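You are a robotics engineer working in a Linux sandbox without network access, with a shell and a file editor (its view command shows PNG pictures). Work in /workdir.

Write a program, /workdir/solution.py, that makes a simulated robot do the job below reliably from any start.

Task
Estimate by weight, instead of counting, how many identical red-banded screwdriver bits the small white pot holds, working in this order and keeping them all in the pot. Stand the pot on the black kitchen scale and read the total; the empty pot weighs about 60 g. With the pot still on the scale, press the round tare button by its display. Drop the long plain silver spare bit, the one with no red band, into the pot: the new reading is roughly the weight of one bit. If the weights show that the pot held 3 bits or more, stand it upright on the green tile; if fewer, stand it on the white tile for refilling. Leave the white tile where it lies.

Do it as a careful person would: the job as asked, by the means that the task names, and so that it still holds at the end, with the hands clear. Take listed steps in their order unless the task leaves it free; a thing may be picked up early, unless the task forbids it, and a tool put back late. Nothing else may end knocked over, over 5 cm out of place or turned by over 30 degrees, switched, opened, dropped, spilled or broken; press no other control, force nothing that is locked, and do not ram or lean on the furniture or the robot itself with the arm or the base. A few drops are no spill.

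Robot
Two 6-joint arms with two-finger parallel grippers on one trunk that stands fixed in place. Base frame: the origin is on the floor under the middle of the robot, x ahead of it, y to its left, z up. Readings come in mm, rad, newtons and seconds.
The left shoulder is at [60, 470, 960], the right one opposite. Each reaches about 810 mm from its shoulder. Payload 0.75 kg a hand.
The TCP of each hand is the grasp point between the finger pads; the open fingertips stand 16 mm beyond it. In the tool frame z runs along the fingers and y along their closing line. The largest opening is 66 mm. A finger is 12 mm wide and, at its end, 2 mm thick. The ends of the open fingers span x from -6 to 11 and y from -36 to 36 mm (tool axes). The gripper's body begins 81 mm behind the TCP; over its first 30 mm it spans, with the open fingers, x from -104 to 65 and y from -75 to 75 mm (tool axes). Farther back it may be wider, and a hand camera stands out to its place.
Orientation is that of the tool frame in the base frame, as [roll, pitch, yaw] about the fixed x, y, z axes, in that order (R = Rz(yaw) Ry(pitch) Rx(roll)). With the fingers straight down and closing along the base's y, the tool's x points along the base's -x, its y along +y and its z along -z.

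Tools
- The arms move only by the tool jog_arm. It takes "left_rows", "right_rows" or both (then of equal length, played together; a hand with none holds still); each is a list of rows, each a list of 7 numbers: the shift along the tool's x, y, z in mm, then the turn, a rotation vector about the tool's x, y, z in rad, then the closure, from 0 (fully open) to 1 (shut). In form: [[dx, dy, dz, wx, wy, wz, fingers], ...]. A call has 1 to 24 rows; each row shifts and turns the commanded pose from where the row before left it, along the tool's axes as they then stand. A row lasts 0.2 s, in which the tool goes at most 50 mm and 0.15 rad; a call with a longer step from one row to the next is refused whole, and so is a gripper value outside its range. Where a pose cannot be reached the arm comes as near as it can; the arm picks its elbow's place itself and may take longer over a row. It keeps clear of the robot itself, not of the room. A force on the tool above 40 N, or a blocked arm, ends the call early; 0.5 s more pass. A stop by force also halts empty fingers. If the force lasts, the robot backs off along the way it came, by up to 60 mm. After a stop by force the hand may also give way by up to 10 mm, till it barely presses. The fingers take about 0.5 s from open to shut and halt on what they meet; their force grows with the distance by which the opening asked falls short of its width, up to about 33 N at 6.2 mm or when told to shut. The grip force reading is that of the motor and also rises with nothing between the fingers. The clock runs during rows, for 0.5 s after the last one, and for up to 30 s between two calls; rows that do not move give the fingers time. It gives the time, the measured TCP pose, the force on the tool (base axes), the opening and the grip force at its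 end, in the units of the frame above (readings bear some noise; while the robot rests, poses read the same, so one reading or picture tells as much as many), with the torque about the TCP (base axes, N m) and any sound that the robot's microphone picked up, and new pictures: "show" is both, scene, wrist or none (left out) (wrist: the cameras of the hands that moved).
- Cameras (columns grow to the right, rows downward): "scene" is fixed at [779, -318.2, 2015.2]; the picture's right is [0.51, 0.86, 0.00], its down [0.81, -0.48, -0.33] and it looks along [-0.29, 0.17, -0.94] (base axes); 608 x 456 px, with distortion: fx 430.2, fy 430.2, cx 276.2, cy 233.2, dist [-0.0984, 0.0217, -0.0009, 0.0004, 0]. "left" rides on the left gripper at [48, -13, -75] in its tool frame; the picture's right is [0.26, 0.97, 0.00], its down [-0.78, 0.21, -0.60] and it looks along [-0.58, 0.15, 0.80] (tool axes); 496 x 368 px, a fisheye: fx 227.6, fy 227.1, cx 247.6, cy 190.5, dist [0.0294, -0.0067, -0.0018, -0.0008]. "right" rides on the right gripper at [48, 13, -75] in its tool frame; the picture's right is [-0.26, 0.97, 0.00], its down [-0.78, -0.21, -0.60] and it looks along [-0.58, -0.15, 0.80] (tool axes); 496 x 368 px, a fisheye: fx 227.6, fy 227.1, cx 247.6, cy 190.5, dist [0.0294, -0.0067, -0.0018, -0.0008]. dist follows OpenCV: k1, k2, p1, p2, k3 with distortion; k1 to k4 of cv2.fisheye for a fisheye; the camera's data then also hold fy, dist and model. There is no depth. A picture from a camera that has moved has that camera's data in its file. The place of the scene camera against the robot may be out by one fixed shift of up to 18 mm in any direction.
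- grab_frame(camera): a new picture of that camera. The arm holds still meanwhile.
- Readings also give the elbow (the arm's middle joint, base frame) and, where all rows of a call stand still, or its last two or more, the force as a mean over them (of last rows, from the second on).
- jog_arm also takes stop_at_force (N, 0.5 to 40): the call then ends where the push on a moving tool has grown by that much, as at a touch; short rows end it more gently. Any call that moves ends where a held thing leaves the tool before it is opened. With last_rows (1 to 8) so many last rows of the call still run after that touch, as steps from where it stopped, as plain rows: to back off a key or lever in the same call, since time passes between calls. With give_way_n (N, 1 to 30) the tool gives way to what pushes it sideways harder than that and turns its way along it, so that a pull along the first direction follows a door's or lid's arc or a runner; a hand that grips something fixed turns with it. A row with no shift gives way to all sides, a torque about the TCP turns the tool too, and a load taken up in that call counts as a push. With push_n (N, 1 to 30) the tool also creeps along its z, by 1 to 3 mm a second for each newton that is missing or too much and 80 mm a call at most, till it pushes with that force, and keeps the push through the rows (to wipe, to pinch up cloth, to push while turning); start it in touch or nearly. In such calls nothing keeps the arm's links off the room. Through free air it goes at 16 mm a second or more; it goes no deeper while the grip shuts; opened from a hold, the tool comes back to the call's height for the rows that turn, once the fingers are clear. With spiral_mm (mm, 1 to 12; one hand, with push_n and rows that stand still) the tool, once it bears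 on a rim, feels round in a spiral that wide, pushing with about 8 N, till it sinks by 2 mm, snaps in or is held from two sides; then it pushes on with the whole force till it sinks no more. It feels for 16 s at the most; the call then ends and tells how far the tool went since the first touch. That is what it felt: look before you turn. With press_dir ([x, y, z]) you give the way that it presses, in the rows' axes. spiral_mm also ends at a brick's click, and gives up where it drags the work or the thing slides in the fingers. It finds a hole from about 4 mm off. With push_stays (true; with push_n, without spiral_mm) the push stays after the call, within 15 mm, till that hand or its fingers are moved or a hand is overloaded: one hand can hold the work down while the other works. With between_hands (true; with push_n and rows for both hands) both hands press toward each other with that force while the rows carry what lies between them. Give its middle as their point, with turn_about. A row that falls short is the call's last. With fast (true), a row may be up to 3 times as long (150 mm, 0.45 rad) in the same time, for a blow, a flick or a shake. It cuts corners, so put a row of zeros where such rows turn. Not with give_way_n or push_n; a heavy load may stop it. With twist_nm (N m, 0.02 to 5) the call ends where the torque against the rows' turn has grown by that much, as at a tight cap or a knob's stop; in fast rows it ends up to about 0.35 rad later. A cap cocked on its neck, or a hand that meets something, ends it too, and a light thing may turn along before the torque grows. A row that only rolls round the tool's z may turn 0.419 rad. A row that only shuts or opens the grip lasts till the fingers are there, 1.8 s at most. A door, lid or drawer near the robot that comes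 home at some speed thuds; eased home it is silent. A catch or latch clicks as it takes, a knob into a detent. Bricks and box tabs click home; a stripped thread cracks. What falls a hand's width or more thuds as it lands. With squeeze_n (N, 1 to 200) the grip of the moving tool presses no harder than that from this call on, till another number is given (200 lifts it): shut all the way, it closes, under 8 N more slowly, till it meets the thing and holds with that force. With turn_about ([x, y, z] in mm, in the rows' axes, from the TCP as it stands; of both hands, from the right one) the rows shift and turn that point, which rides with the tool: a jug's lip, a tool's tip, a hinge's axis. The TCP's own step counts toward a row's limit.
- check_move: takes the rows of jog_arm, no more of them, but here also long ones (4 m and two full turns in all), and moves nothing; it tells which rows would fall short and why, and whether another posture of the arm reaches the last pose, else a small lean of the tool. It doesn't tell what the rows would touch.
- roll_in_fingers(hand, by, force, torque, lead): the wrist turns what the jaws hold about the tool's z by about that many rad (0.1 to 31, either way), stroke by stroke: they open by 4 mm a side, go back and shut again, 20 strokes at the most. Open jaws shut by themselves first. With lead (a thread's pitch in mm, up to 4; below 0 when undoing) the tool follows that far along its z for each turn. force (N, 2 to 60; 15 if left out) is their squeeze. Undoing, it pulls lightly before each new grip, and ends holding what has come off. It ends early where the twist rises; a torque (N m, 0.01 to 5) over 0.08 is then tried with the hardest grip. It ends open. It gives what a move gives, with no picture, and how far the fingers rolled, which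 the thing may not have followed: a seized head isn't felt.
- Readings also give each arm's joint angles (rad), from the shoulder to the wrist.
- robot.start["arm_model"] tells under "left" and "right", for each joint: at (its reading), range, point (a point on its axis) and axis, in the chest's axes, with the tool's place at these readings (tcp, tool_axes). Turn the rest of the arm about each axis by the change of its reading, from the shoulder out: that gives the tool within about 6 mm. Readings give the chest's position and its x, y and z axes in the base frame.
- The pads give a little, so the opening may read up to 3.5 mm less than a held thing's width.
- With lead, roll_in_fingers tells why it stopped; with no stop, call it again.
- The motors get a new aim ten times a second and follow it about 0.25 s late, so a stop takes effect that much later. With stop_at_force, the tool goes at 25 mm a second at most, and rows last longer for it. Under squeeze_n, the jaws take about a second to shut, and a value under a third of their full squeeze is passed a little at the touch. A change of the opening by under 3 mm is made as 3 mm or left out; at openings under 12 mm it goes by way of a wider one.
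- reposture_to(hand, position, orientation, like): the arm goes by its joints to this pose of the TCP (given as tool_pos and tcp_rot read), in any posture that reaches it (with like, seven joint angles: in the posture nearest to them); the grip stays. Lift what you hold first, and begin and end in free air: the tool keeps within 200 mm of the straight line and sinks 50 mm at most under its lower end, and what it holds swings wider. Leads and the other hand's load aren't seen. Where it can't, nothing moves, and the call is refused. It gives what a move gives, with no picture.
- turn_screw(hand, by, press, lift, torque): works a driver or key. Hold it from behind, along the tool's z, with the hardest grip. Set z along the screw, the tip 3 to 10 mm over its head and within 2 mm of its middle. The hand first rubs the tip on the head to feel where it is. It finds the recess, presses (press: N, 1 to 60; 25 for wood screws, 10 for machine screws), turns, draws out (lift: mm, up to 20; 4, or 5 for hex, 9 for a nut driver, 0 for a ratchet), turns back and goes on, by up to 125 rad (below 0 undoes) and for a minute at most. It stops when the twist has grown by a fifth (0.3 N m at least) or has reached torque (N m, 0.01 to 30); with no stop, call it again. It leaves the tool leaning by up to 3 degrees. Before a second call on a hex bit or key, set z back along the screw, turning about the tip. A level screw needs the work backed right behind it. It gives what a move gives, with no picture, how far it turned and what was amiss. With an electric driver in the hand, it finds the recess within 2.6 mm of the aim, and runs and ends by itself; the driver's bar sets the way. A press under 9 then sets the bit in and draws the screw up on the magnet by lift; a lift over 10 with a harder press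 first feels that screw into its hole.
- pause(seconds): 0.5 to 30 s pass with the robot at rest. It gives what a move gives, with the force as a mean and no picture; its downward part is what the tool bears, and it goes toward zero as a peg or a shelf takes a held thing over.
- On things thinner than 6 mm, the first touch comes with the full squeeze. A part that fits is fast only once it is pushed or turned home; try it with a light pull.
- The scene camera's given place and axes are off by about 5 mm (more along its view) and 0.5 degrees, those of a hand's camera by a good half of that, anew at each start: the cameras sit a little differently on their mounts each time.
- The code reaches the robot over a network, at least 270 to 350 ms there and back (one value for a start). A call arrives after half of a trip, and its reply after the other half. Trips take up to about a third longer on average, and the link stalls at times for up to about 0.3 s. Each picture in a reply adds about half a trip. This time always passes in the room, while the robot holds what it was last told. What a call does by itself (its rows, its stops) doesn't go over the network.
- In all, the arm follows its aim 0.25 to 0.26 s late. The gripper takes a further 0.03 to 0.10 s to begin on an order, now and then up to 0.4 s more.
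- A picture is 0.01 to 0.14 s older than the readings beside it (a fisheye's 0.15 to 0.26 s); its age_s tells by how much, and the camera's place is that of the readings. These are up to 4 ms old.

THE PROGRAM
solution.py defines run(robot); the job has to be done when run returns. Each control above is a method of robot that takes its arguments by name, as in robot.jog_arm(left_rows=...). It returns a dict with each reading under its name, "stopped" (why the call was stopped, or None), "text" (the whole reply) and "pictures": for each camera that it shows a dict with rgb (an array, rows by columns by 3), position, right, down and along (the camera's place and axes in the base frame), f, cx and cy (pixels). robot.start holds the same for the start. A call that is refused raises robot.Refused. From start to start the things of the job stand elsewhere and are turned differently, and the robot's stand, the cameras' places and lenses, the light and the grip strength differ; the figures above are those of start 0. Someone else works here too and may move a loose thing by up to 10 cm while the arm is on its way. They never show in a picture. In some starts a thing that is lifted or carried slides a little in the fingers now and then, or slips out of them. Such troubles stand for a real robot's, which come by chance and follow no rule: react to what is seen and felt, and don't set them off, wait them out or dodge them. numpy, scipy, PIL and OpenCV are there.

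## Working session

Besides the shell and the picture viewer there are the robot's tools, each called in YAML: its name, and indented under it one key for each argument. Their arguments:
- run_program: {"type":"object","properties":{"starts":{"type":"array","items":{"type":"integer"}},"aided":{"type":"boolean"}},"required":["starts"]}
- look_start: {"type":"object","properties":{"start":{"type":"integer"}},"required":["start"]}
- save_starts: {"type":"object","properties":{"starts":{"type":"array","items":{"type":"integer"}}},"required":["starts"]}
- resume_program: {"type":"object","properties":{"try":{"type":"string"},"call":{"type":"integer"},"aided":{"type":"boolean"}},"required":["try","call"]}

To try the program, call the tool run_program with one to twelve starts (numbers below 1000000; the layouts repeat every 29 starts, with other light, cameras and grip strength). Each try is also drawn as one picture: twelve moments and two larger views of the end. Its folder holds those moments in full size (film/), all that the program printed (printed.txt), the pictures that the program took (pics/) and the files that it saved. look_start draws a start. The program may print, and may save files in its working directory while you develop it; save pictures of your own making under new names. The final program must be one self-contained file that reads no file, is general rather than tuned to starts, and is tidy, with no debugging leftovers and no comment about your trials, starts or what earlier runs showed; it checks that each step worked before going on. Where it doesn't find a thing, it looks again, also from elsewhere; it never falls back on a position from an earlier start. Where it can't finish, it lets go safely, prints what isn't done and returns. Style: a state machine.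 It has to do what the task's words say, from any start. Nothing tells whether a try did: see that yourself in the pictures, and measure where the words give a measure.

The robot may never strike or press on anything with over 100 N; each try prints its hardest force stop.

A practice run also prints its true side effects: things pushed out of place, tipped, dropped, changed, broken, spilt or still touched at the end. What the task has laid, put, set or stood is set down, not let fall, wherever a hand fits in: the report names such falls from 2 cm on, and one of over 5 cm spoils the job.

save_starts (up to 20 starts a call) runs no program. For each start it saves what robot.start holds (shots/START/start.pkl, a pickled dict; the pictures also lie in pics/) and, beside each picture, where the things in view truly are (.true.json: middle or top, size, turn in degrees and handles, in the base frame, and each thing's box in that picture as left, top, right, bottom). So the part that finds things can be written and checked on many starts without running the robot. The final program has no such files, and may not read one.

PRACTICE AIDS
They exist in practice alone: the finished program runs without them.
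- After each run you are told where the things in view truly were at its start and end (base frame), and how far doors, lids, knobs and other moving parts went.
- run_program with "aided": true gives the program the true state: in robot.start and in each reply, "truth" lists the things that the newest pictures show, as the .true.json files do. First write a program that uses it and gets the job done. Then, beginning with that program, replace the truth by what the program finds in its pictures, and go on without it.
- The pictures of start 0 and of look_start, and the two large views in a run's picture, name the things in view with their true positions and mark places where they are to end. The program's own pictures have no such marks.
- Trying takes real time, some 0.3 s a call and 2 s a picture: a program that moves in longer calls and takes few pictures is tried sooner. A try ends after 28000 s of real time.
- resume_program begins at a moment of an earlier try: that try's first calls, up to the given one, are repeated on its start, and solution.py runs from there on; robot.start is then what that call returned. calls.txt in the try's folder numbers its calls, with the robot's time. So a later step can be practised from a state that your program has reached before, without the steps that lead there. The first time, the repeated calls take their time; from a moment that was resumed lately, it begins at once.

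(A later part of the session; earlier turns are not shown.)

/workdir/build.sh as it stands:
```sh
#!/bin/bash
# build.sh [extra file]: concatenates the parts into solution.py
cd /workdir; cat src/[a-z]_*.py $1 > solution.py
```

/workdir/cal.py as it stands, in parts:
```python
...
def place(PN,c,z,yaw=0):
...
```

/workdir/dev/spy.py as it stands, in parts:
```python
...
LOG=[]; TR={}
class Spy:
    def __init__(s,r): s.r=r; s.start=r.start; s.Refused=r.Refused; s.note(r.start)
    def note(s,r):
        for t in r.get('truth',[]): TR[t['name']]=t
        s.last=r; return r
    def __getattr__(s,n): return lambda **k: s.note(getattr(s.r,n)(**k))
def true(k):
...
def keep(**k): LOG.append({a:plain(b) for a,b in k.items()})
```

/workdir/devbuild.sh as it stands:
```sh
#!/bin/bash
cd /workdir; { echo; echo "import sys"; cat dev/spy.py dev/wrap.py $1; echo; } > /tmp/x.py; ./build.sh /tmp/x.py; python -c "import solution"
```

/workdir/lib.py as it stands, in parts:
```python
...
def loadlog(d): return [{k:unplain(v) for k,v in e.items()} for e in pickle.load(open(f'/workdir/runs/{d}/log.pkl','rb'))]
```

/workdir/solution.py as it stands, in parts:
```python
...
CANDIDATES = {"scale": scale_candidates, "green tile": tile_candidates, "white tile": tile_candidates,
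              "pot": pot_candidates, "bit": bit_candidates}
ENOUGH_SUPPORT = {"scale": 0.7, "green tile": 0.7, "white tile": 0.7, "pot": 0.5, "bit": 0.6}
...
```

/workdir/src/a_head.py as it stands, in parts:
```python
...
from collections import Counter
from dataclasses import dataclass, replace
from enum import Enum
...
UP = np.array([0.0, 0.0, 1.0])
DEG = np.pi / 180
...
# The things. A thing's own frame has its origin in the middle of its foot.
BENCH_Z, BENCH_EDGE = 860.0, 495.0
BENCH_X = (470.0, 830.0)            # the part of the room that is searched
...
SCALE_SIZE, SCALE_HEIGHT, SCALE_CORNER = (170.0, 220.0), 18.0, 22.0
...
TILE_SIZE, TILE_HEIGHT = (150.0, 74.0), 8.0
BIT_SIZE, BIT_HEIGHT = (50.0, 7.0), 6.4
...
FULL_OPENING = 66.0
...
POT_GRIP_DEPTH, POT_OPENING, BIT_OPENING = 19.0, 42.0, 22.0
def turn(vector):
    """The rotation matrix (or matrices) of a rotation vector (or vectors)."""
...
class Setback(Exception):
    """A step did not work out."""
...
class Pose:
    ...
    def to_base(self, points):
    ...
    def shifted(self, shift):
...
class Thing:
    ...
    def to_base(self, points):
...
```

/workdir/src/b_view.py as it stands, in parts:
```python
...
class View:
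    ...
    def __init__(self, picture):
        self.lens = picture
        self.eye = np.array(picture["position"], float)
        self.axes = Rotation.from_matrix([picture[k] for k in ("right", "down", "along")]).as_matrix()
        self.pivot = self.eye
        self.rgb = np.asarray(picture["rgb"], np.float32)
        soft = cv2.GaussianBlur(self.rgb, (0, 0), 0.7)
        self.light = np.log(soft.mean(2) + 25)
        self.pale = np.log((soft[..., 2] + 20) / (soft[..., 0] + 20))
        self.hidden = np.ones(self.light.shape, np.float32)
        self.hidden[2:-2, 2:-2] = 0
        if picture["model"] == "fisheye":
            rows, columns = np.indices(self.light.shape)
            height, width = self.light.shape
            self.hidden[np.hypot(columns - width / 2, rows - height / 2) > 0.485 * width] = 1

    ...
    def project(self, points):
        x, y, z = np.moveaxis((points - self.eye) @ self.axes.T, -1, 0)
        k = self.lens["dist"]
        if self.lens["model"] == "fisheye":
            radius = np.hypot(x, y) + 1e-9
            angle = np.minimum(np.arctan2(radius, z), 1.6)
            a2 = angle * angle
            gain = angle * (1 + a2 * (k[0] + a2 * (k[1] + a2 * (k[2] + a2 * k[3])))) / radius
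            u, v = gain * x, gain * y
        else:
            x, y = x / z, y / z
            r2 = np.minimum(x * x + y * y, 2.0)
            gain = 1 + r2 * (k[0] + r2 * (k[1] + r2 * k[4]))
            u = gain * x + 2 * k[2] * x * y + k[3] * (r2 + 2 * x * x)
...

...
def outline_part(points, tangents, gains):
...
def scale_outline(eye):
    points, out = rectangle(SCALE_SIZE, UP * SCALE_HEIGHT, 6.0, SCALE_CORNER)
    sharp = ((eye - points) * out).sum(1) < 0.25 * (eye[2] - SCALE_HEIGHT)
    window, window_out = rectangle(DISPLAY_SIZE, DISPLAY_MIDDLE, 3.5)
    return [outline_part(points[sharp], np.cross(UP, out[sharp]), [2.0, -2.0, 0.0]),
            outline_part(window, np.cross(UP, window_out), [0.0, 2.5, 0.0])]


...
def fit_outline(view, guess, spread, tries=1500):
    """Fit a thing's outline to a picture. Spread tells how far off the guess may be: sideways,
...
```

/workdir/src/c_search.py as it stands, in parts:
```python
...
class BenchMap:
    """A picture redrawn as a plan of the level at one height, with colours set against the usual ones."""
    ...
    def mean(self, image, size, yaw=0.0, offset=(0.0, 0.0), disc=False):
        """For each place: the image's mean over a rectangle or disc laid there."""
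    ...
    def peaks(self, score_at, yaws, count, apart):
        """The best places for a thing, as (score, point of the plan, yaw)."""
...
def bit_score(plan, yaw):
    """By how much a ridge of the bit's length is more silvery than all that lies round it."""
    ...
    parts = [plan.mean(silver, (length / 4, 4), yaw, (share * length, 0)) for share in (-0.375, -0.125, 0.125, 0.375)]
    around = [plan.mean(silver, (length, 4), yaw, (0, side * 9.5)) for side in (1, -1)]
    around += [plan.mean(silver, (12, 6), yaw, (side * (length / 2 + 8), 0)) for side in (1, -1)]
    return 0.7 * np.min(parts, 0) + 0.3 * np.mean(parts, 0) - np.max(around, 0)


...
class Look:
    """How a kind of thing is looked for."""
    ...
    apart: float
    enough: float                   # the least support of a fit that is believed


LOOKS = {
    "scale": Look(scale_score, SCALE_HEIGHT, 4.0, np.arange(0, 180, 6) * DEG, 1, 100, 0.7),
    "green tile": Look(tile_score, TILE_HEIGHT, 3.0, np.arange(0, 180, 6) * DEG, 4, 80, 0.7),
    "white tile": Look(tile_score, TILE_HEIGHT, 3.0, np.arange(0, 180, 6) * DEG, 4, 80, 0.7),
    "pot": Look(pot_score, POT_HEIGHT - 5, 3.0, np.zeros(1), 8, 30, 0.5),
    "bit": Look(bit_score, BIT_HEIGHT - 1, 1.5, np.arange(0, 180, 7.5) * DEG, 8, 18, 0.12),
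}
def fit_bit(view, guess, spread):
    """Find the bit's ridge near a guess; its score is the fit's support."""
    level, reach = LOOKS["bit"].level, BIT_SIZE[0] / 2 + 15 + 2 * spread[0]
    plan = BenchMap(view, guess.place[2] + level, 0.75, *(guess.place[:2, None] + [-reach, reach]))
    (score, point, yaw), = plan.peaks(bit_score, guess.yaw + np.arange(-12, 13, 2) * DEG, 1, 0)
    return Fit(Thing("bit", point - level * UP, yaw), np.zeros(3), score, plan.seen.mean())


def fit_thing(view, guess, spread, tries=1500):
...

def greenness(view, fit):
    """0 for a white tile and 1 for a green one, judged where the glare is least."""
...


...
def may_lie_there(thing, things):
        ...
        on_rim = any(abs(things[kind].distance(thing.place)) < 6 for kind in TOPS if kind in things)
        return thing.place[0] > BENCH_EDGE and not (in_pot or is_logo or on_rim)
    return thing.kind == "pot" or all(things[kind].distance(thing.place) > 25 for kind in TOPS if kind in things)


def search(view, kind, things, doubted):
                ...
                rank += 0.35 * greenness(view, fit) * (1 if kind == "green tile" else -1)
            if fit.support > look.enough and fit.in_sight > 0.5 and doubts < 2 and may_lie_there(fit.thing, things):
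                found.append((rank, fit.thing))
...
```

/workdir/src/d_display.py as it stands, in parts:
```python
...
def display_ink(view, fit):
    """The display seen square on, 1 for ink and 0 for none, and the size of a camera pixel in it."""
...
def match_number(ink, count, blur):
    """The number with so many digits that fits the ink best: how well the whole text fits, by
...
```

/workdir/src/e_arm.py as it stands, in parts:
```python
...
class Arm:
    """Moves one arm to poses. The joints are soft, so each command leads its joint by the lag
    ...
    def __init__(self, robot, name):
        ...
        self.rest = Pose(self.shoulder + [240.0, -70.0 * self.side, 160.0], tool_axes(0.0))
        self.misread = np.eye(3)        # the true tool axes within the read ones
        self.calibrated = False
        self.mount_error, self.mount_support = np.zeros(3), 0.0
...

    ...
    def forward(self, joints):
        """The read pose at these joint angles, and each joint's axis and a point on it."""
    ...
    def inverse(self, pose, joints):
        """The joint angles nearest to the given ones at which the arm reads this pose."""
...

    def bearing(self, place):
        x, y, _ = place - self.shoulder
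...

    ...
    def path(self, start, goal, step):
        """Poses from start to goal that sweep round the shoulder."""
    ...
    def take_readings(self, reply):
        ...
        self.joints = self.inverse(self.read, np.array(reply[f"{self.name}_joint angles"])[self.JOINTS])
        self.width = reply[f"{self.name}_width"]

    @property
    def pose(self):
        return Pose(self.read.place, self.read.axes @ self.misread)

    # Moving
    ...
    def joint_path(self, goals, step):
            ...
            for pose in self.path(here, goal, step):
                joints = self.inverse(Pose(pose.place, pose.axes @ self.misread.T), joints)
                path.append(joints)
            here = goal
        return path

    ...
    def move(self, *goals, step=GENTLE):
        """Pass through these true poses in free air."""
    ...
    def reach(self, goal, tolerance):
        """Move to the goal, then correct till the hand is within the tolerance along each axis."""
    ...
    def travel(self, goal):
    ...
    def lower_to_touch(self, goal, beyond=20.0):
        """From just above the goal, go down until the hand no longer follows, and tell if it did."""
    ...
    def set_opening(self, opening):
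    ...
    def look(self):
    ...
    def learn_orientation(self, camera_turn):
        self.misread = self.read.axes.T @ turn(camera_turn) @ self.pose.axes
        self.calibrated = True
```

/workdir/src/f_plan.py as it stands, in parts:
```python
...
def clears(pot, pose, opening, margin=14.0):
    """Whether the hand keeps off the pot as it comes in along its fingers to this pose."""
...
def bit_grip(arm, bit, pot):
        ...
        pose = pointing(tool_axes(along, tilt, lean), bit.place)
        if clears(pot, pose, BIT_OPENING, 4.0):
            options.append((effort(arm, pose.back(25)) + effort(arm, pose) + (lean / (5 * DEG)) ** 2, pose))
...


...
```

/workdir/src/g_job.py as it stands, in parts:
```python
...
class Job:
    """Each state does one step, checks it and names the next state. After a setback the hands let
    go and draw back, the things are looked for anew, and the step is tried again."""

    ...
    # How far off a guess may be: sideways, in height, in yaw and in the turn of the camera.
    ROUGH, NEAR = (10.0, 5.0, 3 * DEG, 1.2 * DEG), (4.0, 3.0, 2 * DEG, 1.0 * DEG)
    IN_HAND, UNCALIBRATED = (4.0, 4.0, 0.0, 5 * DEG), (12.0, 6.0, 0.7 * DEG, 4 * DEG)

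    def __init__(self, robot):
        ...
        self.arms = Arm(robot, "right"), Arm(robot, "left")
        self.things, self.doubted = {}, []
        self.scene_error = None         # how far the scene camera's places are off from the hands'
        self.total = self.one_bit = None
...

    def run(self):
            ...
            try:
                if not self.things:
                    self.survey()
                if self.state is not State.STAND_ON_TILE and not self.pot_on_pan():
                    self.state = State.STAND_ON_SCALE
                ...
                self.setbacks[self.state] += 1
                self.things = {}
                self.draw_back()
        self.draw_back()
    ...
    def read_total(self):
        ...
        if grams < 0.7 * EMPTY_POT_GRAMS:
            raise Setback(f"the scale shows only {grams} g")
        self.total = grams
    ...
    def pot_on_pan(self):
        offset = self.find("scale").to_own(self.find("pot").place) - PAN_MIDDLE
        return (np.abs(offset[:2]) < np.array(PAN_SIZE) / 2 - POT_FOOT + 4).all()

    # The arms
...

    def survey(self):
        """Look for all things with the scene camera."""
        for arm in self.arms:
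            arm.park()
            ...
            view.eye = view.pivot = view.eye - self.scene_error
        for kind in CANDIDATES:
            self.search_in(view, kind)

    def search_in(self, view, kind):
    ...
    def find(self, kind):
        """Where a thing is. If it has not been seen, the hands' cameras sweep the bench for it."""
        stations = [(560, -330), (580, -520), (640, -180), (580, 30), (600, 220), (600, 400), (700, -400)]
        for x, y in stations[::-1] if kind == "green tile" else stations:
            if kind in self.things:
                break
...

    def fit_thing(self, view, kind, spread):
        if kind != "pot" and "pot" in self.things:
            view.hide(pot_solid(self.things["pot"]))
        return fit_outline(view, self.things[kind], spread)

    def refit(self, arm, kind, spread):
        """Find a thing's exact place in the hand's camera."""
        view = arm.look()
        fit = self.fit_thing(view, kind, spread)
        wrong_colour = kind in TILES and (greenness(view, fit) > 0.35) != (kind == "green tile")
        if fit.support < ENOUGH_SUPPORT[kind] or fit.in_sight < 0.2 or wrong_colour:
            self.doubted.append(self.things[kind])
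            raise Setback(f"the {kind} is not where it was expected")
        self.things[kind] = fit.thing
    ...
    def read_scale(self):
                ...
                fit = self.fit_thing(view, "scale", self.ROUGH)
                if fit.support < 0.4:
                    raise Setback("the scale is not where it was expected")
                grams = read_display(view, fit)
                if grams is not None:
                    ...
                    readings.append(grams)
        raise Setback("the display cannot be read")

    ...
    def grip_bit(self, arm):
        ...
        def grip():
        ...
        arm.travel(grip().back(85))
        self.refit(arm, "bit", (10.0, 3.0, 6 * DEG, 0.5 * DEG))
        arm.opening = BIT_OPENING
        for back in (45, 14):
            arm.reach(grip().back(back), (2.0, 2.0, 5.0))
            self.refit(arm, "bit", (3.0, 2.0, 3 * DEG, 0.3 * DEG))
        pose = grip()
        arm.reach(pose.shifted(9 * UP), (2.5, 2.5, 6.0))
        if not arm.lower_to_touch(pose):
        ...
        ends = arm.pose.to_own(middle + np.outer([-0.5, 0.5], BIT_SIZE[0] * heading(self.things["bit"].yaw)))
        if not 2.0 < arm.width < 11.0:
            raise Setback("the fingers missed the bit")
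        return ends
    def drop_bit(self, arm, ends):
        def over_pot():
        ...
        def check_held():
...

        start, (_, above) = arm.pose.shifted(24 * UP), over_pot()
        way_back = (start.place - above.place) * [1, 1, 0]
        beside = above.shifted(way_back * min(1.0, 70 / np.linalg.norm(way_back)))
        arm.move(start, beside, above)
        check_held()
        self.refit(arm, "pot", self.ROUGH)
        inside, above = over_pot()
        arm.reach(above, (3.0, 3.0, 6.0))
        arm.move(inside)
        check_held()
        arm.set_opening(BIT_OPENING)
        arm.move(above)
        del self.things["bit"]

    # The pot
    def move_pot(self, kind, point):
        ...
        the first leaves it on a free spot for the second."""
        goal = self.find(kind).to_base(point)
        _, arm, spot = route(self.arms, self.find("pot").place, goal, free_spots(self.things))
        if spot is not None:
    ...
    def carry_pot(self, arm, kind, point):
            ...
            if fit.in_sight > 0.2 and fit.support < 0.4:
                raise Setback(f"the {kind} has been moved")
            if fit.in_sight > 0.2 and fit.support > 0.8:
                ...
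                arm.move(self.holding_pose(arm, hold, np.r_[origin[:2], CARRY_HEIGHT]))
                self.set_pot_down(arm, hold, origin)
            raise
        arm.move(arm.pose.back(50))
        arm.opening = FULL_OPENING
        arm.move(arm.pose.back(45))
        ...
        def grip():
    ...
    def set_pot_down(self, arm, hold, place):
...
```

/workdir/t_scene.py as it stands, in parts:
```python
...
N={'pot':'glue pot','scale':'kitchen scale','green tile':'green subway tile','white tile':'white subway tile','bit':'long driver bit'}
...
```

View /tmp/a.png

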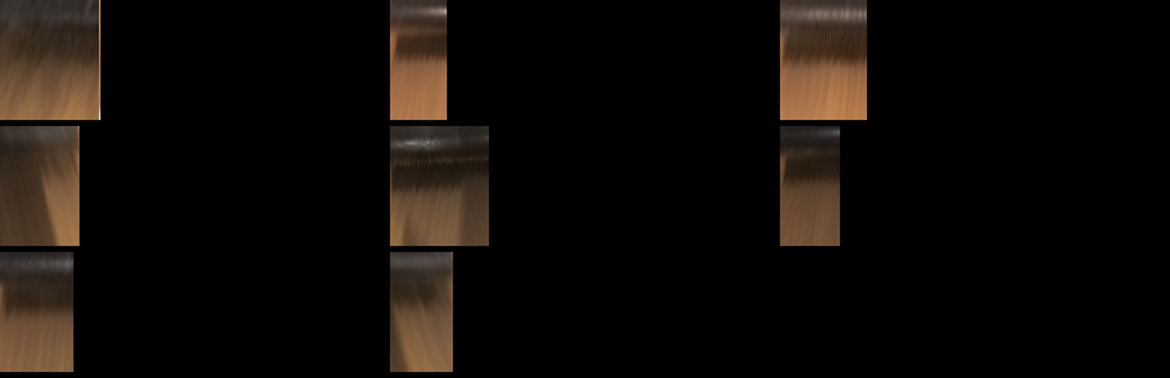

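```bash
cd /workdir && python - <<'EOF'
p='src/b_view.py'; s=open(p).read()
s=s.replace('''    sharp = ((eye - points) * out).sum(1) < 0.25 * (eye[2] - SCALE_HEIGHT)
''','''    side_shows = ((eye - points) * out).sum(1) > 0.25 * (eye[2] - SCALE_HEIGHT)
''').replace('''    return [outline_part(points[sharp], np.cross(UP, out[sharp]), [2.0, -2.0, 0.0]),
''','''    return [outline_part(points, np.cross(UP, out), np.where(side_shows[:, None], [4.0, 0, 0], [2.0, -2.0, 0])),
''')
open(p,'w').write(s)
EOF
cat > t_scale.py <<'EOF'
from lib import *
import sys
for d in sys.argv[1:]:
    for i,e in enumerate(loadlog(d)):
        if e['kind']!='scale' or i>24: continue
        f=fit_outline(e['view'],e['guess'],e['spread']); o=e['fit']
        print(d[-1],i,e['tag'][:6],'was %.2f %.2f'%(o.support,o.in_sight),o.camera_turn/DEG,o.thing.place-e['true'].place,' now %.2f %.2f'%(f.support,f.in_sight),f.camera_turn/DEG,f.thing.place-e['true'].place)
EOF
python t_scale.py 007_start0 007_start1 007_start2 007_start4
```

```text
0 2 take_o was 0.81 1.00 [ 4.4  3.5 -4.5] [-5.9  2.6 -0.9]  now 0.97 0.96 [ 5.2  4.9 -2.7] [-9.2 15.8 -3.8]
0 8 carry_ was 0.00 0.00 [-0.  0.  0.] [-5.9  2.6 -0.9]  now 0.71 0.18 [-0.2  0.   0.3] [-5.7  2.4 -0.9]
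0 10 carry_ was 0.95 0.90 [1.7 0.9 1.4] [-2.6 -1.8 -2.9]  now 0.90 0.78 [1.7 1.  1.4] [-3.1 -1.9 -2.9]
0 11 take_o was 0.98 0.79 [ 2.1 -3.6 -1.9] [ 3.2  6.7 -4.8]  now 0.98 0.79 [ 2.1 -3.6 -1.9] [ 3.2  6.7 -4.8]
0 17 carry_ was 1.00 0.16 [ 0.3  0.2 -0.1] [ 4.9  7.5 -4.9]  now 0.98 0.19 [ 0.2  0.3 -0.3] [ 4.6  7.6 -4.9]
0 19 carry_ was 0.88 0.57 [ 0.6  0.2 -0.2] [ 3.8  8.  -3.8]  now 0.85 0.56 [ 0.6  0.2 -0.3] [ 4.6  8.1 -4. ]
0 20 read_s was 0.98 0.56 [-0.1  0.2  0.1] [ 2.4  4.9 -2.8]  now 0.98 0.56 [-0.1  0.2  0.1] [ 2.4  4.9 -2.8]
0 21 read_s was 0.99 0.50 [-0.9 -0.6  0.1] [ 2.3  6.5 -5.5]  now 0.99 0.50 [-0.9 -0.6  0.1] [ 2.3  6.5 -5.5]
0 22 press_ was 0.97 0.82 [0.  0.3 0.6] [ 0.9  4.7 -2. ]  now 0.98 0.82 [0.1 0.2 0.6] [ 1.   4.8 -1.7]
0 23 read_s was 0.95 0.59 [-0.  0.  0.] [ 2.1  5.  -3. ]  now 0.95 0.59 [-0.  0.  0.] [ 2.1  5.  -3. ]
0 24 read_s was 1.00 0.51 [-0.8 -0.6  0. ] [ 1.8  6.5 -5.6]  now 1.00 0.51 [-0.8 -0.6  0. ] [ 1.8  6.5 -5.6]
1 2 take_o was 1.00 0.96 [ 0.1 -0.4  2.3] [ 0.7  2.9 -3.1]  now 1.00 0.89 [ 0.2 -0.3  2.5] [ 0.   3.3 -3.2]
1 8 carry_ was 0.94 0.26 [ 0.  -0.1  0.1] [-0.2  1.7 -2.8]  now 0.96 0.31 [ 0.2 -0.1  0.1] [-0.   2.4 -3. ]
1 10 carry_ was 1.00 0.70 [ 0.3 -0.1 -0.1] [ 0.3  3.  -3.6]  now 1.00 0.71 [ 0.3  0.  -0. ] [-0.1  2.9 -3.7]
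1 11 take_o was 0.95 0.91 [0.4 1.6 0.8] [-0.8 -2.1  0.8]  now 0.95 0.88 [0.5 1.7 0.7] [-0.8 -2.   0.5]
1 12 read_s was 0.93 0.79 [-0.1 -0.6 -0.1] [-0.  -1.2  2. ]  now 0.93 0.80 [-0.1 -0.6 -0. ] [-0.1 -1.1  2. ]
1 13 read_s was 0.98 0.66 [ 0.5 -1.1  0.1] [-2.  -3.1  0.6]  now 0.98 0.53 [ 0.5 -1.1  0.1] [-2.  -3.1  0.7]
1 14 read_s was 0.97 0.76 [-0.8 -0.2 -0.3] [ 3.1 -0.8  2. ]  now 0.88 0.80 [-0.9 -0.3 -0.3] [ 3.2 -0.6  2.2]
1 15 press_ was 0.85 0.58 [-0.1 -0.6 -0.1] [-0.4 -1.6  1.5]  now 0.86 0.62 [ 0.2 -0.6 -0.2] [-0.2 -1.6  1. ]
1 16 read_s was 0.96 0.77 [-0.1 -0.6 -0. ] [ 0.2 -1.4  2.2]  now 0.96 0.79 [ 0.  -0.5  0. ] [ 0.1 -1.4  1.9]
1 17 read_s was 0.97 0.69 [ 0.5 -1.   0.2] [-1.8 -3.   0.6]  now 0.96 0.56 [ 0.5 -1.   0.2] [-1.8 -3.   0.5]
2 2 take_o was 1.00 0.86 [ 0.9 -0.7 -0.2] [-0.7 -0.5 -3.8]  now 1.00 0.87 [ 0.9 -0.7 -0.2] [-0.6 -0.5 -3.8]
2 8 carry_ was 0.99 0.46 [-0.2 -0.2 -0. ] [-0.9 -1.  -3.1]  now 0.99 0.46 [-0.2 -0.2 -0. ] [-0.9 -1.  -3.1]
2 10 carry_ was 1.00 0.82 [-0.   0.   0.1] [-1.5 -0.6 -4. ]  now 1.00 0.82 [-0.   0.   0.1] [-1.5 -0.6 -4. ]
2 11 read_s was 0.97 0.53 [ 0.1 -0.2 -0.1] [ 0.8 -0.5 -4. ]  now 0.97 0.53 [ 0.1 -0.2 -0.1] [ 0.8 -0.5 -4. ]
2 12 read_s was 1.00 0.53 [ 0.2 -0.7 -0.1] [-0.2 -0.3 -3.2]  now 1.00 0.53 [ 0.2 -0.7 -0.1] [-0.2 -0.3 -3.2]
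2 13 press_ was 0.99 0.64 [-0.1  0.  -0.1] [ 0.8 -0.8 -4. ]  now 1.00 0.65 [-0.1 -0.1 -0.2] [ 0.6 -1.  -3.6]
2 14 read_s was 0.97 0.53 [ 0.  -0.1 -0. ] [ 0.8 -0.3 -4.3]  now 0.97 0.53 [ 0.  -0.1 -0. ] [ 0.8 -0.3 -4.3]
2 15 read_s was 1.00 0.51 [ 0.2 -0.7 -0.1] [-0.4  0.3 -3.2]  now 1.00 0.51 [ 0.2 -0.7 -0.1] [-0.4  0.3 -3.2]
4 2 take_o was 1.00 0.86 [ 0.3  0.8 -0.2] [-1.8  2.2 -1.7]  now 1.00 0.86 [ 0.3  0.8 -0.2] [-2.2  2.4 -1.6]
4 8 carry_ was 1.00 0.17 [ 0.1 -0.  -0. ] [-1.4  2.3 -1.1]  now 1.00 0.24 [ 0.1 -0.2 -0. ] [-0.7  2.1 -0.8]
4 10 carry_ was 1.00 0.73 [ 0.2 -0.2 -0. ] [-0.3  2.7 -1.3]  now 1.00 0.72 [ 0.1 -0.2 -0. ] [-0.5  2.6 -1.4]
4 11 take_o was 0.98 0.78 [-2.5 -2.1  0.5] [ 5.8  3.6 -7.1]  now 0.98 0.75 [-2.5 -2.1  0.4] [ 5.9  3.6 -7.3]
4 12 read_s was 0.94 0.75 [ 0.2 -0.   0. ] [ 5.4  2.9 -7.3]  now 0.93 0.82 [0.2 0.  0. ] [ 5.3  3.  -7.2]
4 13 read_s was 1.00 0.71 [-1.   1.1 -0.2] [ 8.1  6.2 -5. ]  now 0.95 0.73 [-0.9  1.1 -0.2] [ 8.8  6.2 -5.4]
4 14 read_s was 0.96 0.82 [ 0.7 -1.1  0.2] [ 1.4 -0.4 -5.7]  now 0.88 0.85 [ 0.7 -1.2  0.2] [ 1.5 -0.2 -5.6]
4 15 press_ was 0.87 0.62 [0.2 0.1 0.1] [ 5.2  3.5 -6.2]  now 0.86 0.68 [ 0.2 -0.   0.1] [ 4.7  3.9 -5.7]
4 16 read_s was 0.93 0.75 [ 0.1 -0.   0. ] [ 5.3  2.7 -7.2]  now 0.93 0.81 [0.2 0.  0. ] [ 5.4  2.6 -7.4]
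4 17 read_s was 1.00 0.68 [-1.   1.2 -0.2] [ 9.3  6.4 -5.2]  now 0.97 0.63 [-0.9  1.2 -0.3] [ 9.9  6.5 -5.5]
4 18 read_s was 1.00 0.84 [ 1.  -1.2  0.3] [ 0.4 -0.9 -6.1]  now 0.91 0.86 [ 1.  -1.3  0.3] [ 0.5 -0.7 -6. ]
```

```bash
cd /workdir && python - <<'EOF'
def edit(p,*pairs):
    s=open(p).read()
    for a,b in pairs:
        assert s.count(a)==1,(p,a,s.count(a))
        s=s.replace(a,b)
    open(p,'w').write(s)
edit('src/a_head.py',("BENCH_Z, BENCH_EDGE = 860.0, 495.0","BENCH_Z, BENCH_EDGE = 860.0, 500.0"),
 ("from dataclasses import dataclass, replace","from dataclasses import dataclass"))
edit('src/b_view.py',('''        self.pivot = self.eye
''','''        self.pivot = self.eye
        self.from_hand = picture["model"] == "fisheye"
'''),('''        if picture["model"] == "fisheye":
            rows''','''        if self.from_hand:
            rows'''),('''        if self.lens["model"] == "fisheye":''','''        if self.from_hand:'''))
edit('src/c_search.py',('''    around = [plan.mean(silver, (length, 4), yaw, (0, side * 9.5)) for side in (1, -1)]
    around += [plan.mean(silver, (12, 6), yaw, (side * (length / 2 + 8), 0)) for side in (1, -1)]
''','''    beside = np.where(plan.seen, silver, 0.5)
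    # An end that points at the bench's edge may have the floor behind it.
    beyond = beside * (plan.points[..., 0] > BENCH_EDGE + 8) if abs(np.cos(yaw)) > 0.35 else beside
    around = [plan.mean(beside, (length, 4), yaw, (0, side * 9.5)) for side in (1, -1)]
    around += [plan.mean(beyond, (12, 6), yaw, (side * (length / 2 + 8), 0)) for side in (1, -1)]
'''),
('''    enough: float                   # the least support of a fit that is believed
''','''    enough: tuple                   # the least support of a fit that is believed: [scene, hand camera]
'''),
("1, 100, 0.7)","1, 100, (0.7, 0.7))"),
('''"green tile": Look(tile_score, TILE_HEIGHT, 3.0, np.arange(0, 180, 6) * DEG, 4, 80, 0.7)''','''"green tile": Look(tile_score, TILE_HEIGHT, 3.0, np.arange(0, 180, 6) * DEG, 4, 80, (0.7, 0.7))'''),
('''"white tile": Look(tile_score, TILE_HEIGHT, 3.0, np.arange(0, 180, 6) * DEG, 4, 80, 0.7)''','''"white tile": Look(tile_score, TILE_HEIGHT, 3.0, np.arange(0, 180, 6) * DEG, 4, 80, (0.7, 0.7))'''),
("8, 30, 0.5)","8, 30, (0.5, 0.55))"),("8, 18, 0.12)","8, 18, (0.13, 0.22))"),
('''    level, reach = LOOKS["bit"].level, BIT_SIZE[0] / 2 + 15 + 2 * spread[0]
    plan = BenchMap(view, guess.place[2] + level, 0.75, *(guess.place[:2, None] + [-reach, reach]))
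    (score, point, yaw), = plan.peaks(bit_score, guess.yaw + np.arange(-12, 13, 2) * DEG, 1, 0)
''','''    level, reach = LOOKS["bit"].level, BIT_SIZE[0] / 2 + 15 + 2.5 * spread[0]
    plan = BenchMap(view, guess.place[2] + level, 0.75, *(guess.place[:2, None] + [-reach, reach]))
    near = np.linalg.norm(plan.points - guess.place - level * UP, axis=-1) < 2.5 * spread[0]
    (score, point, yaw), = plan.peaks(lambda plan, yaw: near * bit_score(plan, yaw),
                                      guess.yaw + np.arange(-12, 13, 2) * DEG, 1, 0)
'''),
('''def greenness(''','''def believable(view, fit):
    return fit.support > LOOKS[fit.thing.kind].enough[view.from_hand]


def greenness('''),
("return thing.place[0] > BENCH_EDGE and not","return thing.place[0] > BENCH_EDGE - 8 and not"),
("if fit.support > look.enough and fit.in_sight > 0.5 and doubts < 2 and may_lie_there(fit.thing, things):","if believable(view, fit) and fit.in_sight > 0.5 and doubts < 2 and may_lie_there(fit.thing, things):"),
)
edit('src/e_arm.py',
('''        self.misread = np.eye(3)        # the true tool axes within the read ones
''','''        self.misread = np.zeros(6)      # by how much the joints truly stand beyond their readings
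'''),
('''    def bearing(self, place):''','''    def true_axes(self, joints):
        """The hand's true axes within its read ones."""
        return self.forward(joints)[0].axes.T @ self.forward(joints + self.misread)[0].axes

    def bearing(self, place):'''),
('''        self.width = reply[f"{self.name}_width"]

    @property
    def pose(self):
        return Pose(self.read.place, self.read.axes @ self.misread)
''','''        self.pose = Pose(self.read.place, self.read.axes @ self.true_axes(self.joints))
        self.width = reply[f"{self.name}_width"]
'''),
('''                joints = self.inverse(Pose(pose.place, pose.axes @ self.misread.T), joints)
                path.append(joints)
''','''                for _ in range(2):
                    joints = self.inverse(Pose(pose.place, pose.axes @ self.true_axes(joints).T), joints)
                path.append(joints)
'''),
('''        self.misread = self.read.axes.T @ turn(camera_turn) @ self.pose.axes
        self.calibrated = True''','''        """Put a turn of the camera from its read pose down to the three joints of the wrist."""
        wrist_axes = self.forward(self.joints)[1][3:]
        self.misread[3:] += np.linalg.solve(wrist_axes @ wrist_axes.T + 0.005 * np.eye(3), wrist_axes @ camera_turn)
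        self.pose = Pose(self.read.place, self.read.axes @ self.true_axes(self.joints))
        self.calibrated = True'''),
)
edit('src/g_job.py',
('''    """Each state does one step, checks it and names the next state. After a setback the hands let
    go and draw back, the things are looked for anew, and the step is tried again."""''',
'''    """Each state does one step, checks it and names the next state. After a setback the hands let
    go and draw back, what was lost is looked for anew, and the step is tried again."""'''),
("ROUGH, NEAR = (10.0, 5.0,","ROUGH, NEAR = (11.0, 5.0,"),
('''        self.things, self.doubted = {}, []
''','''        self.things, self.last_seen, self.doubted = {}, {}, []
'''),
('''                if not self.things:
                    self.survey()
''',''),
('''                self.things = {}
''',''),
('''            raise Setback(f"the scale shows only {grams} g")''','''            self.forget("pot")
            raise Setback(f"the scale shows only {grams} g")'''),
('''    def survey(self):
        """Look for all things with the scene camera."""
''','''    def forget(self, kind):
        if kind in self.things:
            self.last_seen[kind] = self.things.pop(kind).place[:2]

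    def survey(self):
        """Look with the scene camera for all things whose place is not known."""
'''),
('''        for kind in CANDIDATES:
            self.search_in(view, kind)
''','''        for kind in LOOKS:
            if kind not in self.things and not (kind == "bit" and self.bit_in_pot):
                self.search_in(view, kind)
'''),
('''        """Where a thing is. If it has not been seen, the hands' cameras sweep the bench for it."""
        stations = [(560, -330), (580, -520), (640, -180), (580, 30), (600, 220), (600, 400), (700, -400)]
        for x, y in stations[::-1] if kind == "green tile" else stations:
''','''        """Where a thing is. If the scene camera misses it, the hands' cameras sweep the bench."""
        if kind not in self.things:
            self.survey()
        stations = [(560, -330), (580, -520), (640, -180), (580, 30), (600, 220), (600, 400), (700, -400)]
        if kind == "green tile":
            stations.reverse()
        for x, y in [self.last_seen[kind]] + stations if kind in self.last_seen else stations:
'''),
('''        return fit_outline(view, self.things[kind], spread)''','''        return fit_thing(view, self.things[kind], spread)'''),
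('''        if fit.support < ENOUGH_SUPPORT[kind] or fit.in_sight < 0.2 or wrong_colour:
            self.doubted.append(self.things[kind])
''','''        if not believable(view, fit) or fit.in_sight < 0.2 or wrong_colour:
            self.doubted.append(self.things[kind])
            self.forget(kind)
'''),
('''                if fit.support < 0.4:
                    raise Setback("the scale is not where it was expected")''','''                if fit.support < 0.4:
                    self.forget("scale")
                    raise Setback("the scale is not where it was expected")'''),
('''        raise Setback("the display cannot be read")''','''        self.forget("pot")
        raise Setback("the display cannot be read")'''),
('''        self.refit(arm, "bit", (10.0, 3.0, 6 * DEG, 0.5 * DEG))
        arm.opening = BIT_OPENING
        for back in (45, 14):
            arm.reach(grip().back(back), (2.0, 2.0, 5.0))
            self.refit(arm, "bit", (3.0, 2.0, 3 * DEG, 0.3 * DEG))
        pose = grip()
''','''        self.refit(arm, "bit", self.ROUGH)
        arm.move(grip().back(35))
        self.refit(arm, "bit", self.NEAR)
        arm.set_opening(BIT_OPENING)
        pose = grip()
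'''),
('''        if not 2.0 < arm.width < 11.0:
''','''        self.forget("bit")
        if not 2.0 < arm.width < 11.0:
'''),
('''        arm.move(above)
        del self.things["bit"]
''','''        arm.move(above)
'''),
('''        start, (_, above) = arm.pose.shifted(24 * UP), over_pot()
        way_back = (start.place - above.place) * [1, 1, 0]
        beside = above.shifted(way_back * min(1.0, 70 / np.linalg.norm(way_back)))
        arm.move(start, beside, above)
        check_held()
        self.refit(arm, "pot", self.ROUGH)
        inside, above = over_pot()
        arm.reach(above, (3.0, 3.0, 6.0))
        arm.move(inside)
        check_held()
''','''        origin = arm.pose
        try:
            _, above = over_pot()
            way_back = (origin.place - above.place) * [1, 1, 0]
            beside = above.shifted(way_back * min(1.0, 70 / np.linalg.norm(way_back)))
            arm.move(origin.shifted(24 * UP), beside, above)
            check_held()
            self.refit(arm, "pot", self.ROUGH)
            inside, above = over_pot()
            arm.reach(above, (3.0, 3.0, 6.0))
            arm.move(inside)
            check_held()
        except Setback:
            if arm.width >= 2.0:
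                arm.travel(origin.shifted(9 * UP))
                arm.lower_to_touch(origin)
            raise
'''),
('''                raise Setback(f"the {kind} has been moved")''','''                self.forget(kind)
                raise Setback(f"the {kind} has been moved")'''),
('''                self.set_pot_down(arm, hold, origin)
            raise
''','''                self.set_pot_down(arm, hold, origin)
            self.forget("pot")
            raise
'''),
('''        goal = self.find(kind).to_base(point)
''','''        self.find("scale")
        goal = self.find(kind).to_base(point)
'''),
)
edit('src/f_plan.py',('''        if clears(pot, pose, BIT_OPENING, 4.0):''','''        if clears(pot, pose, BIT_OPENING, 4.0) and clears(pot, pose.back(35), FULL_OPENING, 4.0):'''))
EOF
sed -i 's/def fit_thing(self, view, kind, spread)/def fit_near(self, view, kind, spread)/; s/self\.fit_thing(/self.fit_near(/' src/g_job.py
cat > dev/wrap.py <<'EOF'
import sys,builtins
_run=run
def run(robot):
    robot=Spy(robot); MV=[]; DET=open('detail.txt','w')
    def dp(*a): builtins.print(*a,file=DET)
    def both(*a): dp('[%.0f]'%robot.last['clock'],*a); builtins.print('[%.0f]'%robot.last['clock'],*a)
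    globals()['print']=both
    of=Arm.follow
    def follow(s,path):
        r=of(s,path); qc=s.inverse(s.aim,s.joints)
        MV.append(dict(h=s.name,q=s.joints,des=path[-1],qc=qc,fall=s.falling.copy(),run=r,extra=s.extra_lag.copy(),F=robot.last[s.name+'_contact_force'],caller=sys._getframe(1).f_code.co_name))
        g=s.forward(path[-1])[0].place
        dp('      #%d'%robot.n,s.name[0],sys._getframe(1).f_code.co_name,g,'err',s.read.place-g,'el %.2f'%s.joints[2],'tilt %.0f'%(np.arccos(-s.pose.axes[2,2])/DEG),'F %.0f'%np.linalg.norm(robot.last[s.name+'_contact_force']),'w',s.width)
        return r
    Arm.follow=follow
    op=Arm.play
    def play(s,c):
        r=op(s,c)
        if r: both('STOP',s.name,r,'el %.2f'%s.joints[2],'w',s.width,robot.last[s.name+'_contact_force'])
        snd=[l for l in robot.last['text'].split('\n') if 'sound' in l or 'hear' in l or 'short' in l]
        if snd: (dp if snd==['heard: click'] else both)('NOTE',snd)
        return r
    Arm.play=play
    oft=Job.fit_near
    def ft(s,view,kind,spread):
        f=oft(s,view,kind,spread); g=s.things[kind]; t=true(kind); c=sys._getframe(1); name=c.f_code.co_name
        if name=='refit': name=c.f_back.f_code.co_name
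        keep(view=view,guess=g,fit=f,true=t,kind=kind,spread=spread,tag=name,tilt=TR.get(N[kind],{}).get('tilt'))
        dp('  FIT',len(LOG)-1,name,kind,'sup %.2f %.2f'%(f.support,f.in_sight),'step',f.thing.place-g.place,'cam',f.camera_turn/DEG,*(('true',f.thing.place-t.place,'tilt',TR[N[kind]].get('tilt')) if t else ()))
        return f
    Job.fit_near=ft
    ord_=read_display
    def rd(view,fit):
        ink,px=display_ink(view,fit)
        if ink is not None: dp('  OCR %.2f %.2f %d'%max(match_number(ink,c,b*px) for c in(1,2,3) for b in(.5,.9,1.3)))
        else: dp('  OCR hidden')
        return ord_(view,fit)
    globals()['read_display']=rd
    osi=Job.search_in
    def si(s,view,kind):
        osi(s,view,kind); t=true(kind); dp('  SEARCH',len(LOG),'hand' if view.from_hand else 'scene',kind,s.things[kind].place if kind in s.things else None,t.place if t else '')
        if kind in('bit','pot'): keep(view=view,kind=kind,tag='search',true=t,found=s.things.get(kind))
    Job.search_in=si
    if 'HOOK' in globals(): HOOK(robot)
    try: _run(robot)
    finally: pickle.dump(LOG,open('log.pkl','wb')); pickle.dump(MV,open('mv.pkl','wb')); DET.close()
EOF
python - <<'EOF'
p='/workdir/dev/spy.py'; s=open(p).read()
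s=s.replace("s.Refused=r.Refused; s.note(r.start)","s.Refused=r.Refused; s.n=-1; s.note(r.start)").replace("s.last=r; return r","s.last=r; s.n+=1; return r")
open(p,'w').write(s)
EOF
sed -i 's/CANDIDATES/LOOKS/' t_scene.py; ./devbuild.sh && python -c "import solution" && (python t_scene.py 0 20 > /tmp/o1 & python t_scene.py 20 40 > /tmp/o2; wait; cat /tmp/o1 /tmp/o2)
```

```text
0 scale [-8.2 -8.5] z0 yaw 0.3 | gre 2 | whi 2 | pot 2 | bit 1 7.0s
1 scale [ 1.6 -9.1] z-0 yaw 0.3 | gre 2 | whi 7 | pot 4 | bit 3 5.9s
2 scale [-2.6 -1.4] z1 yaw 0.1 | gre 3 | whi 5 | pot 3 | bit 4 5.6s
3 scale [ -0.1 -13.4] z2 yaw -0.1 | gre 4 | whi 8 | pot 4 | bit 8 6.3s
4 scale [-5.1 -8.4] z1 yaw 0.1 | gre 3 | whi 3 | pot 3 | bit 3 7.0s
5 scale [-8.4  1.2] z-2 yaw -0.0 | gre 1 | whi 2 | pot 4 | bit 2 5.5s
6 scale [-6.2 -6.1] z0 yaw -0.3 | gre 2 | whi 1 | pot 2 | bit 1 6.9s
7 scale [3.2 2.1] z1 yaw -0.5 | gre 4 | whi 7 | pot 2 | bit 3 6.2s
8 scale [11.7  3. ] z1 yaw -0.3 | gre 7 | whi 4 | pot 2 | bit 3 5.7s
9 scale [-2.8 14.7] z2 yaw -0.4 | gre 7 | whi 8 | pot 6 | bit 5 6.1s
10 scale [ 4.1 -8.3] z-0 yaw 0.1 | gre 1 | whi 3 | pot 3 | bit 2 6.8s
11 scale [ 5.7 12.7] z0 yaw 0.2 | gre 4 | whi 2 | pot 2 | bit 2 6.6s
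12 scale [-15.    4.1] z1 yaw 0.1 | gre 5 | whi 3 | pot 1 | bit 3 6.5s
13 scale [-6.1 -3.4] z0 yaw -0.0 | gre 3 | whi 2 | pot 2 | bit 1 6.6s
14 scale [-6.3  1.2] z-0 yaw -0.2 | gre 3 | whi 2 | pot 1 | bit 1 6.1s
15 scale [ 0.1 -6. ] z-1 yaw 0.1 | gre 2 | whi 2 | pot 3 | bit 1 5.8s
16 scale [13.5 -7.9] z0 yaw 0.1 | gre 3 | whi 5 | pot 4 | bit 4 5.8s
17 scale [-1.8  4.6] z1 yaw 0.1 | gre 3 | whi 4 | pot 4 | bit 1 7.2s
18 scale [0.  8.7] z-1 yaw 0.0 | gre 3 | whi 3 | pot 4 | bit 1 6.0s
19 scale [-11.1  10.6] z0 yaw -0.3 | gre 3 | whi 3 | pot 2 | bit 1 5.0s
20 scale [-17.2   2.6] z1 yaw -0.3 | gre 2 | whi 3 | pot 5 | bit 4 7.4s
21 scale [-3.8  0.9] z2 yaw 0.0 | gre 4 | whi 5 | pot 4 | bit 2 8.2s
22 scale [5.4 2.3] z0 yaw -0.3 | gre 6 | whi 4 | pot 1 | bit 4 8.5s
23 scale [-15.1   3.2] z-1 yaw -0.1 | gre 4 | whi 2 | pot 4 | bit 1 8.7s
24 scale [-7.9  9.2] z-1 yaw 0.5 | gre 4 | whi 4 | pot 4 | bit 3 9.1s
25 scale [3.1 9.1] z1 yaw -0.6 | gre 4 | whi 3 | pot 4 | bit 2 6.3s
26 scale [-0.9 -5.4] z0 yaw -0.4 | gre 2 | whi 1 | pot 2 | bit 1 5.4s
27 scale [-0.6 -5.1] z2 yaw -0.4 | gre 6 | whi 9 | pot 5 | bit 6 6.6s
28 scale [-1.  10.6] z2 yaw 0.1 | gre 3 | whi 3 | pot 2 | bit 0 7.5s
29 scale [-15.    9.1] z1 yaw 0.4 | gre 7 | whi 8 | pot 5 | bit 7 5.2s
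30 scale [-13.4   2.6] z0 yaw 0.2 | gre 611 BAD | whi 611 BAD | pot 2 | bit 2 5.0s
31 scale [-2.6  4.8] z-1 yaw -0.5 | gre 2 | whi 4 | pot 1 | bit 3 6.3s
32 scale [ 7.5 10.3] z2 yaw -0.4 | gre 5 | whi 8 | pot 3 | bit 6 8.0s
33 scale [-1.   1.5] z-1 yaw 0.6 | gre 3 | whi 4 | pot 3 | bit 1 7.1s
34 scale [19.  10.4] z-1 yaw 0.1 | gre 6 | whi 3 | pot 2 | bit 2 6.4s
35 scale [-4.1 -1.7] z1 yaw 0.0 | gre 4 | whi 4 | pot 3 | bit 0 7.3s
36 scale [-5.7 -9. ] z-2 yaw 0.1 | gre 0 | whi 1 | pot 2 | bit 1 5.8s
37 scale [12.1 -8.4] z-1 yaw 0.8 | gre 5 | whi 8 | pot 5 | bit 38 BAD 5.7s
38 scale [-4.2  6.5] z-1 yaw -0.0 | gre 4 | whi 3 | pot 3 | bit 2 5.6s
39 scale [-8.   8.2] z-1 yaw 0.5 | gre 3 | whi 5 | pot 6 | bit 3 9.0s
```

```bash
cd /workdir && cat > ed.py <<'EOF'
def edit(p,*pairs):
    s=open('/workdir/'+p).read()
    for a,b in pairs:
        assert s.count(a)==1,(p,a,s.count(a))
        s=s.replace(a,b)
    open('/workdir/'+p,'w').write(s)
EOF
python - <<'EOF'
from ed import edit
edit('src/g_job.py',('''            self.doubted.append(self.things[kind])
            self.forget(kind)
''','''            self.doubted.append(self.things[kind])
            for lost in TILES if kind in TILES else [kind]:
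                self.forget(lost)
'''))
EOF
./devbuild.sh
```

```text
(no output)
```

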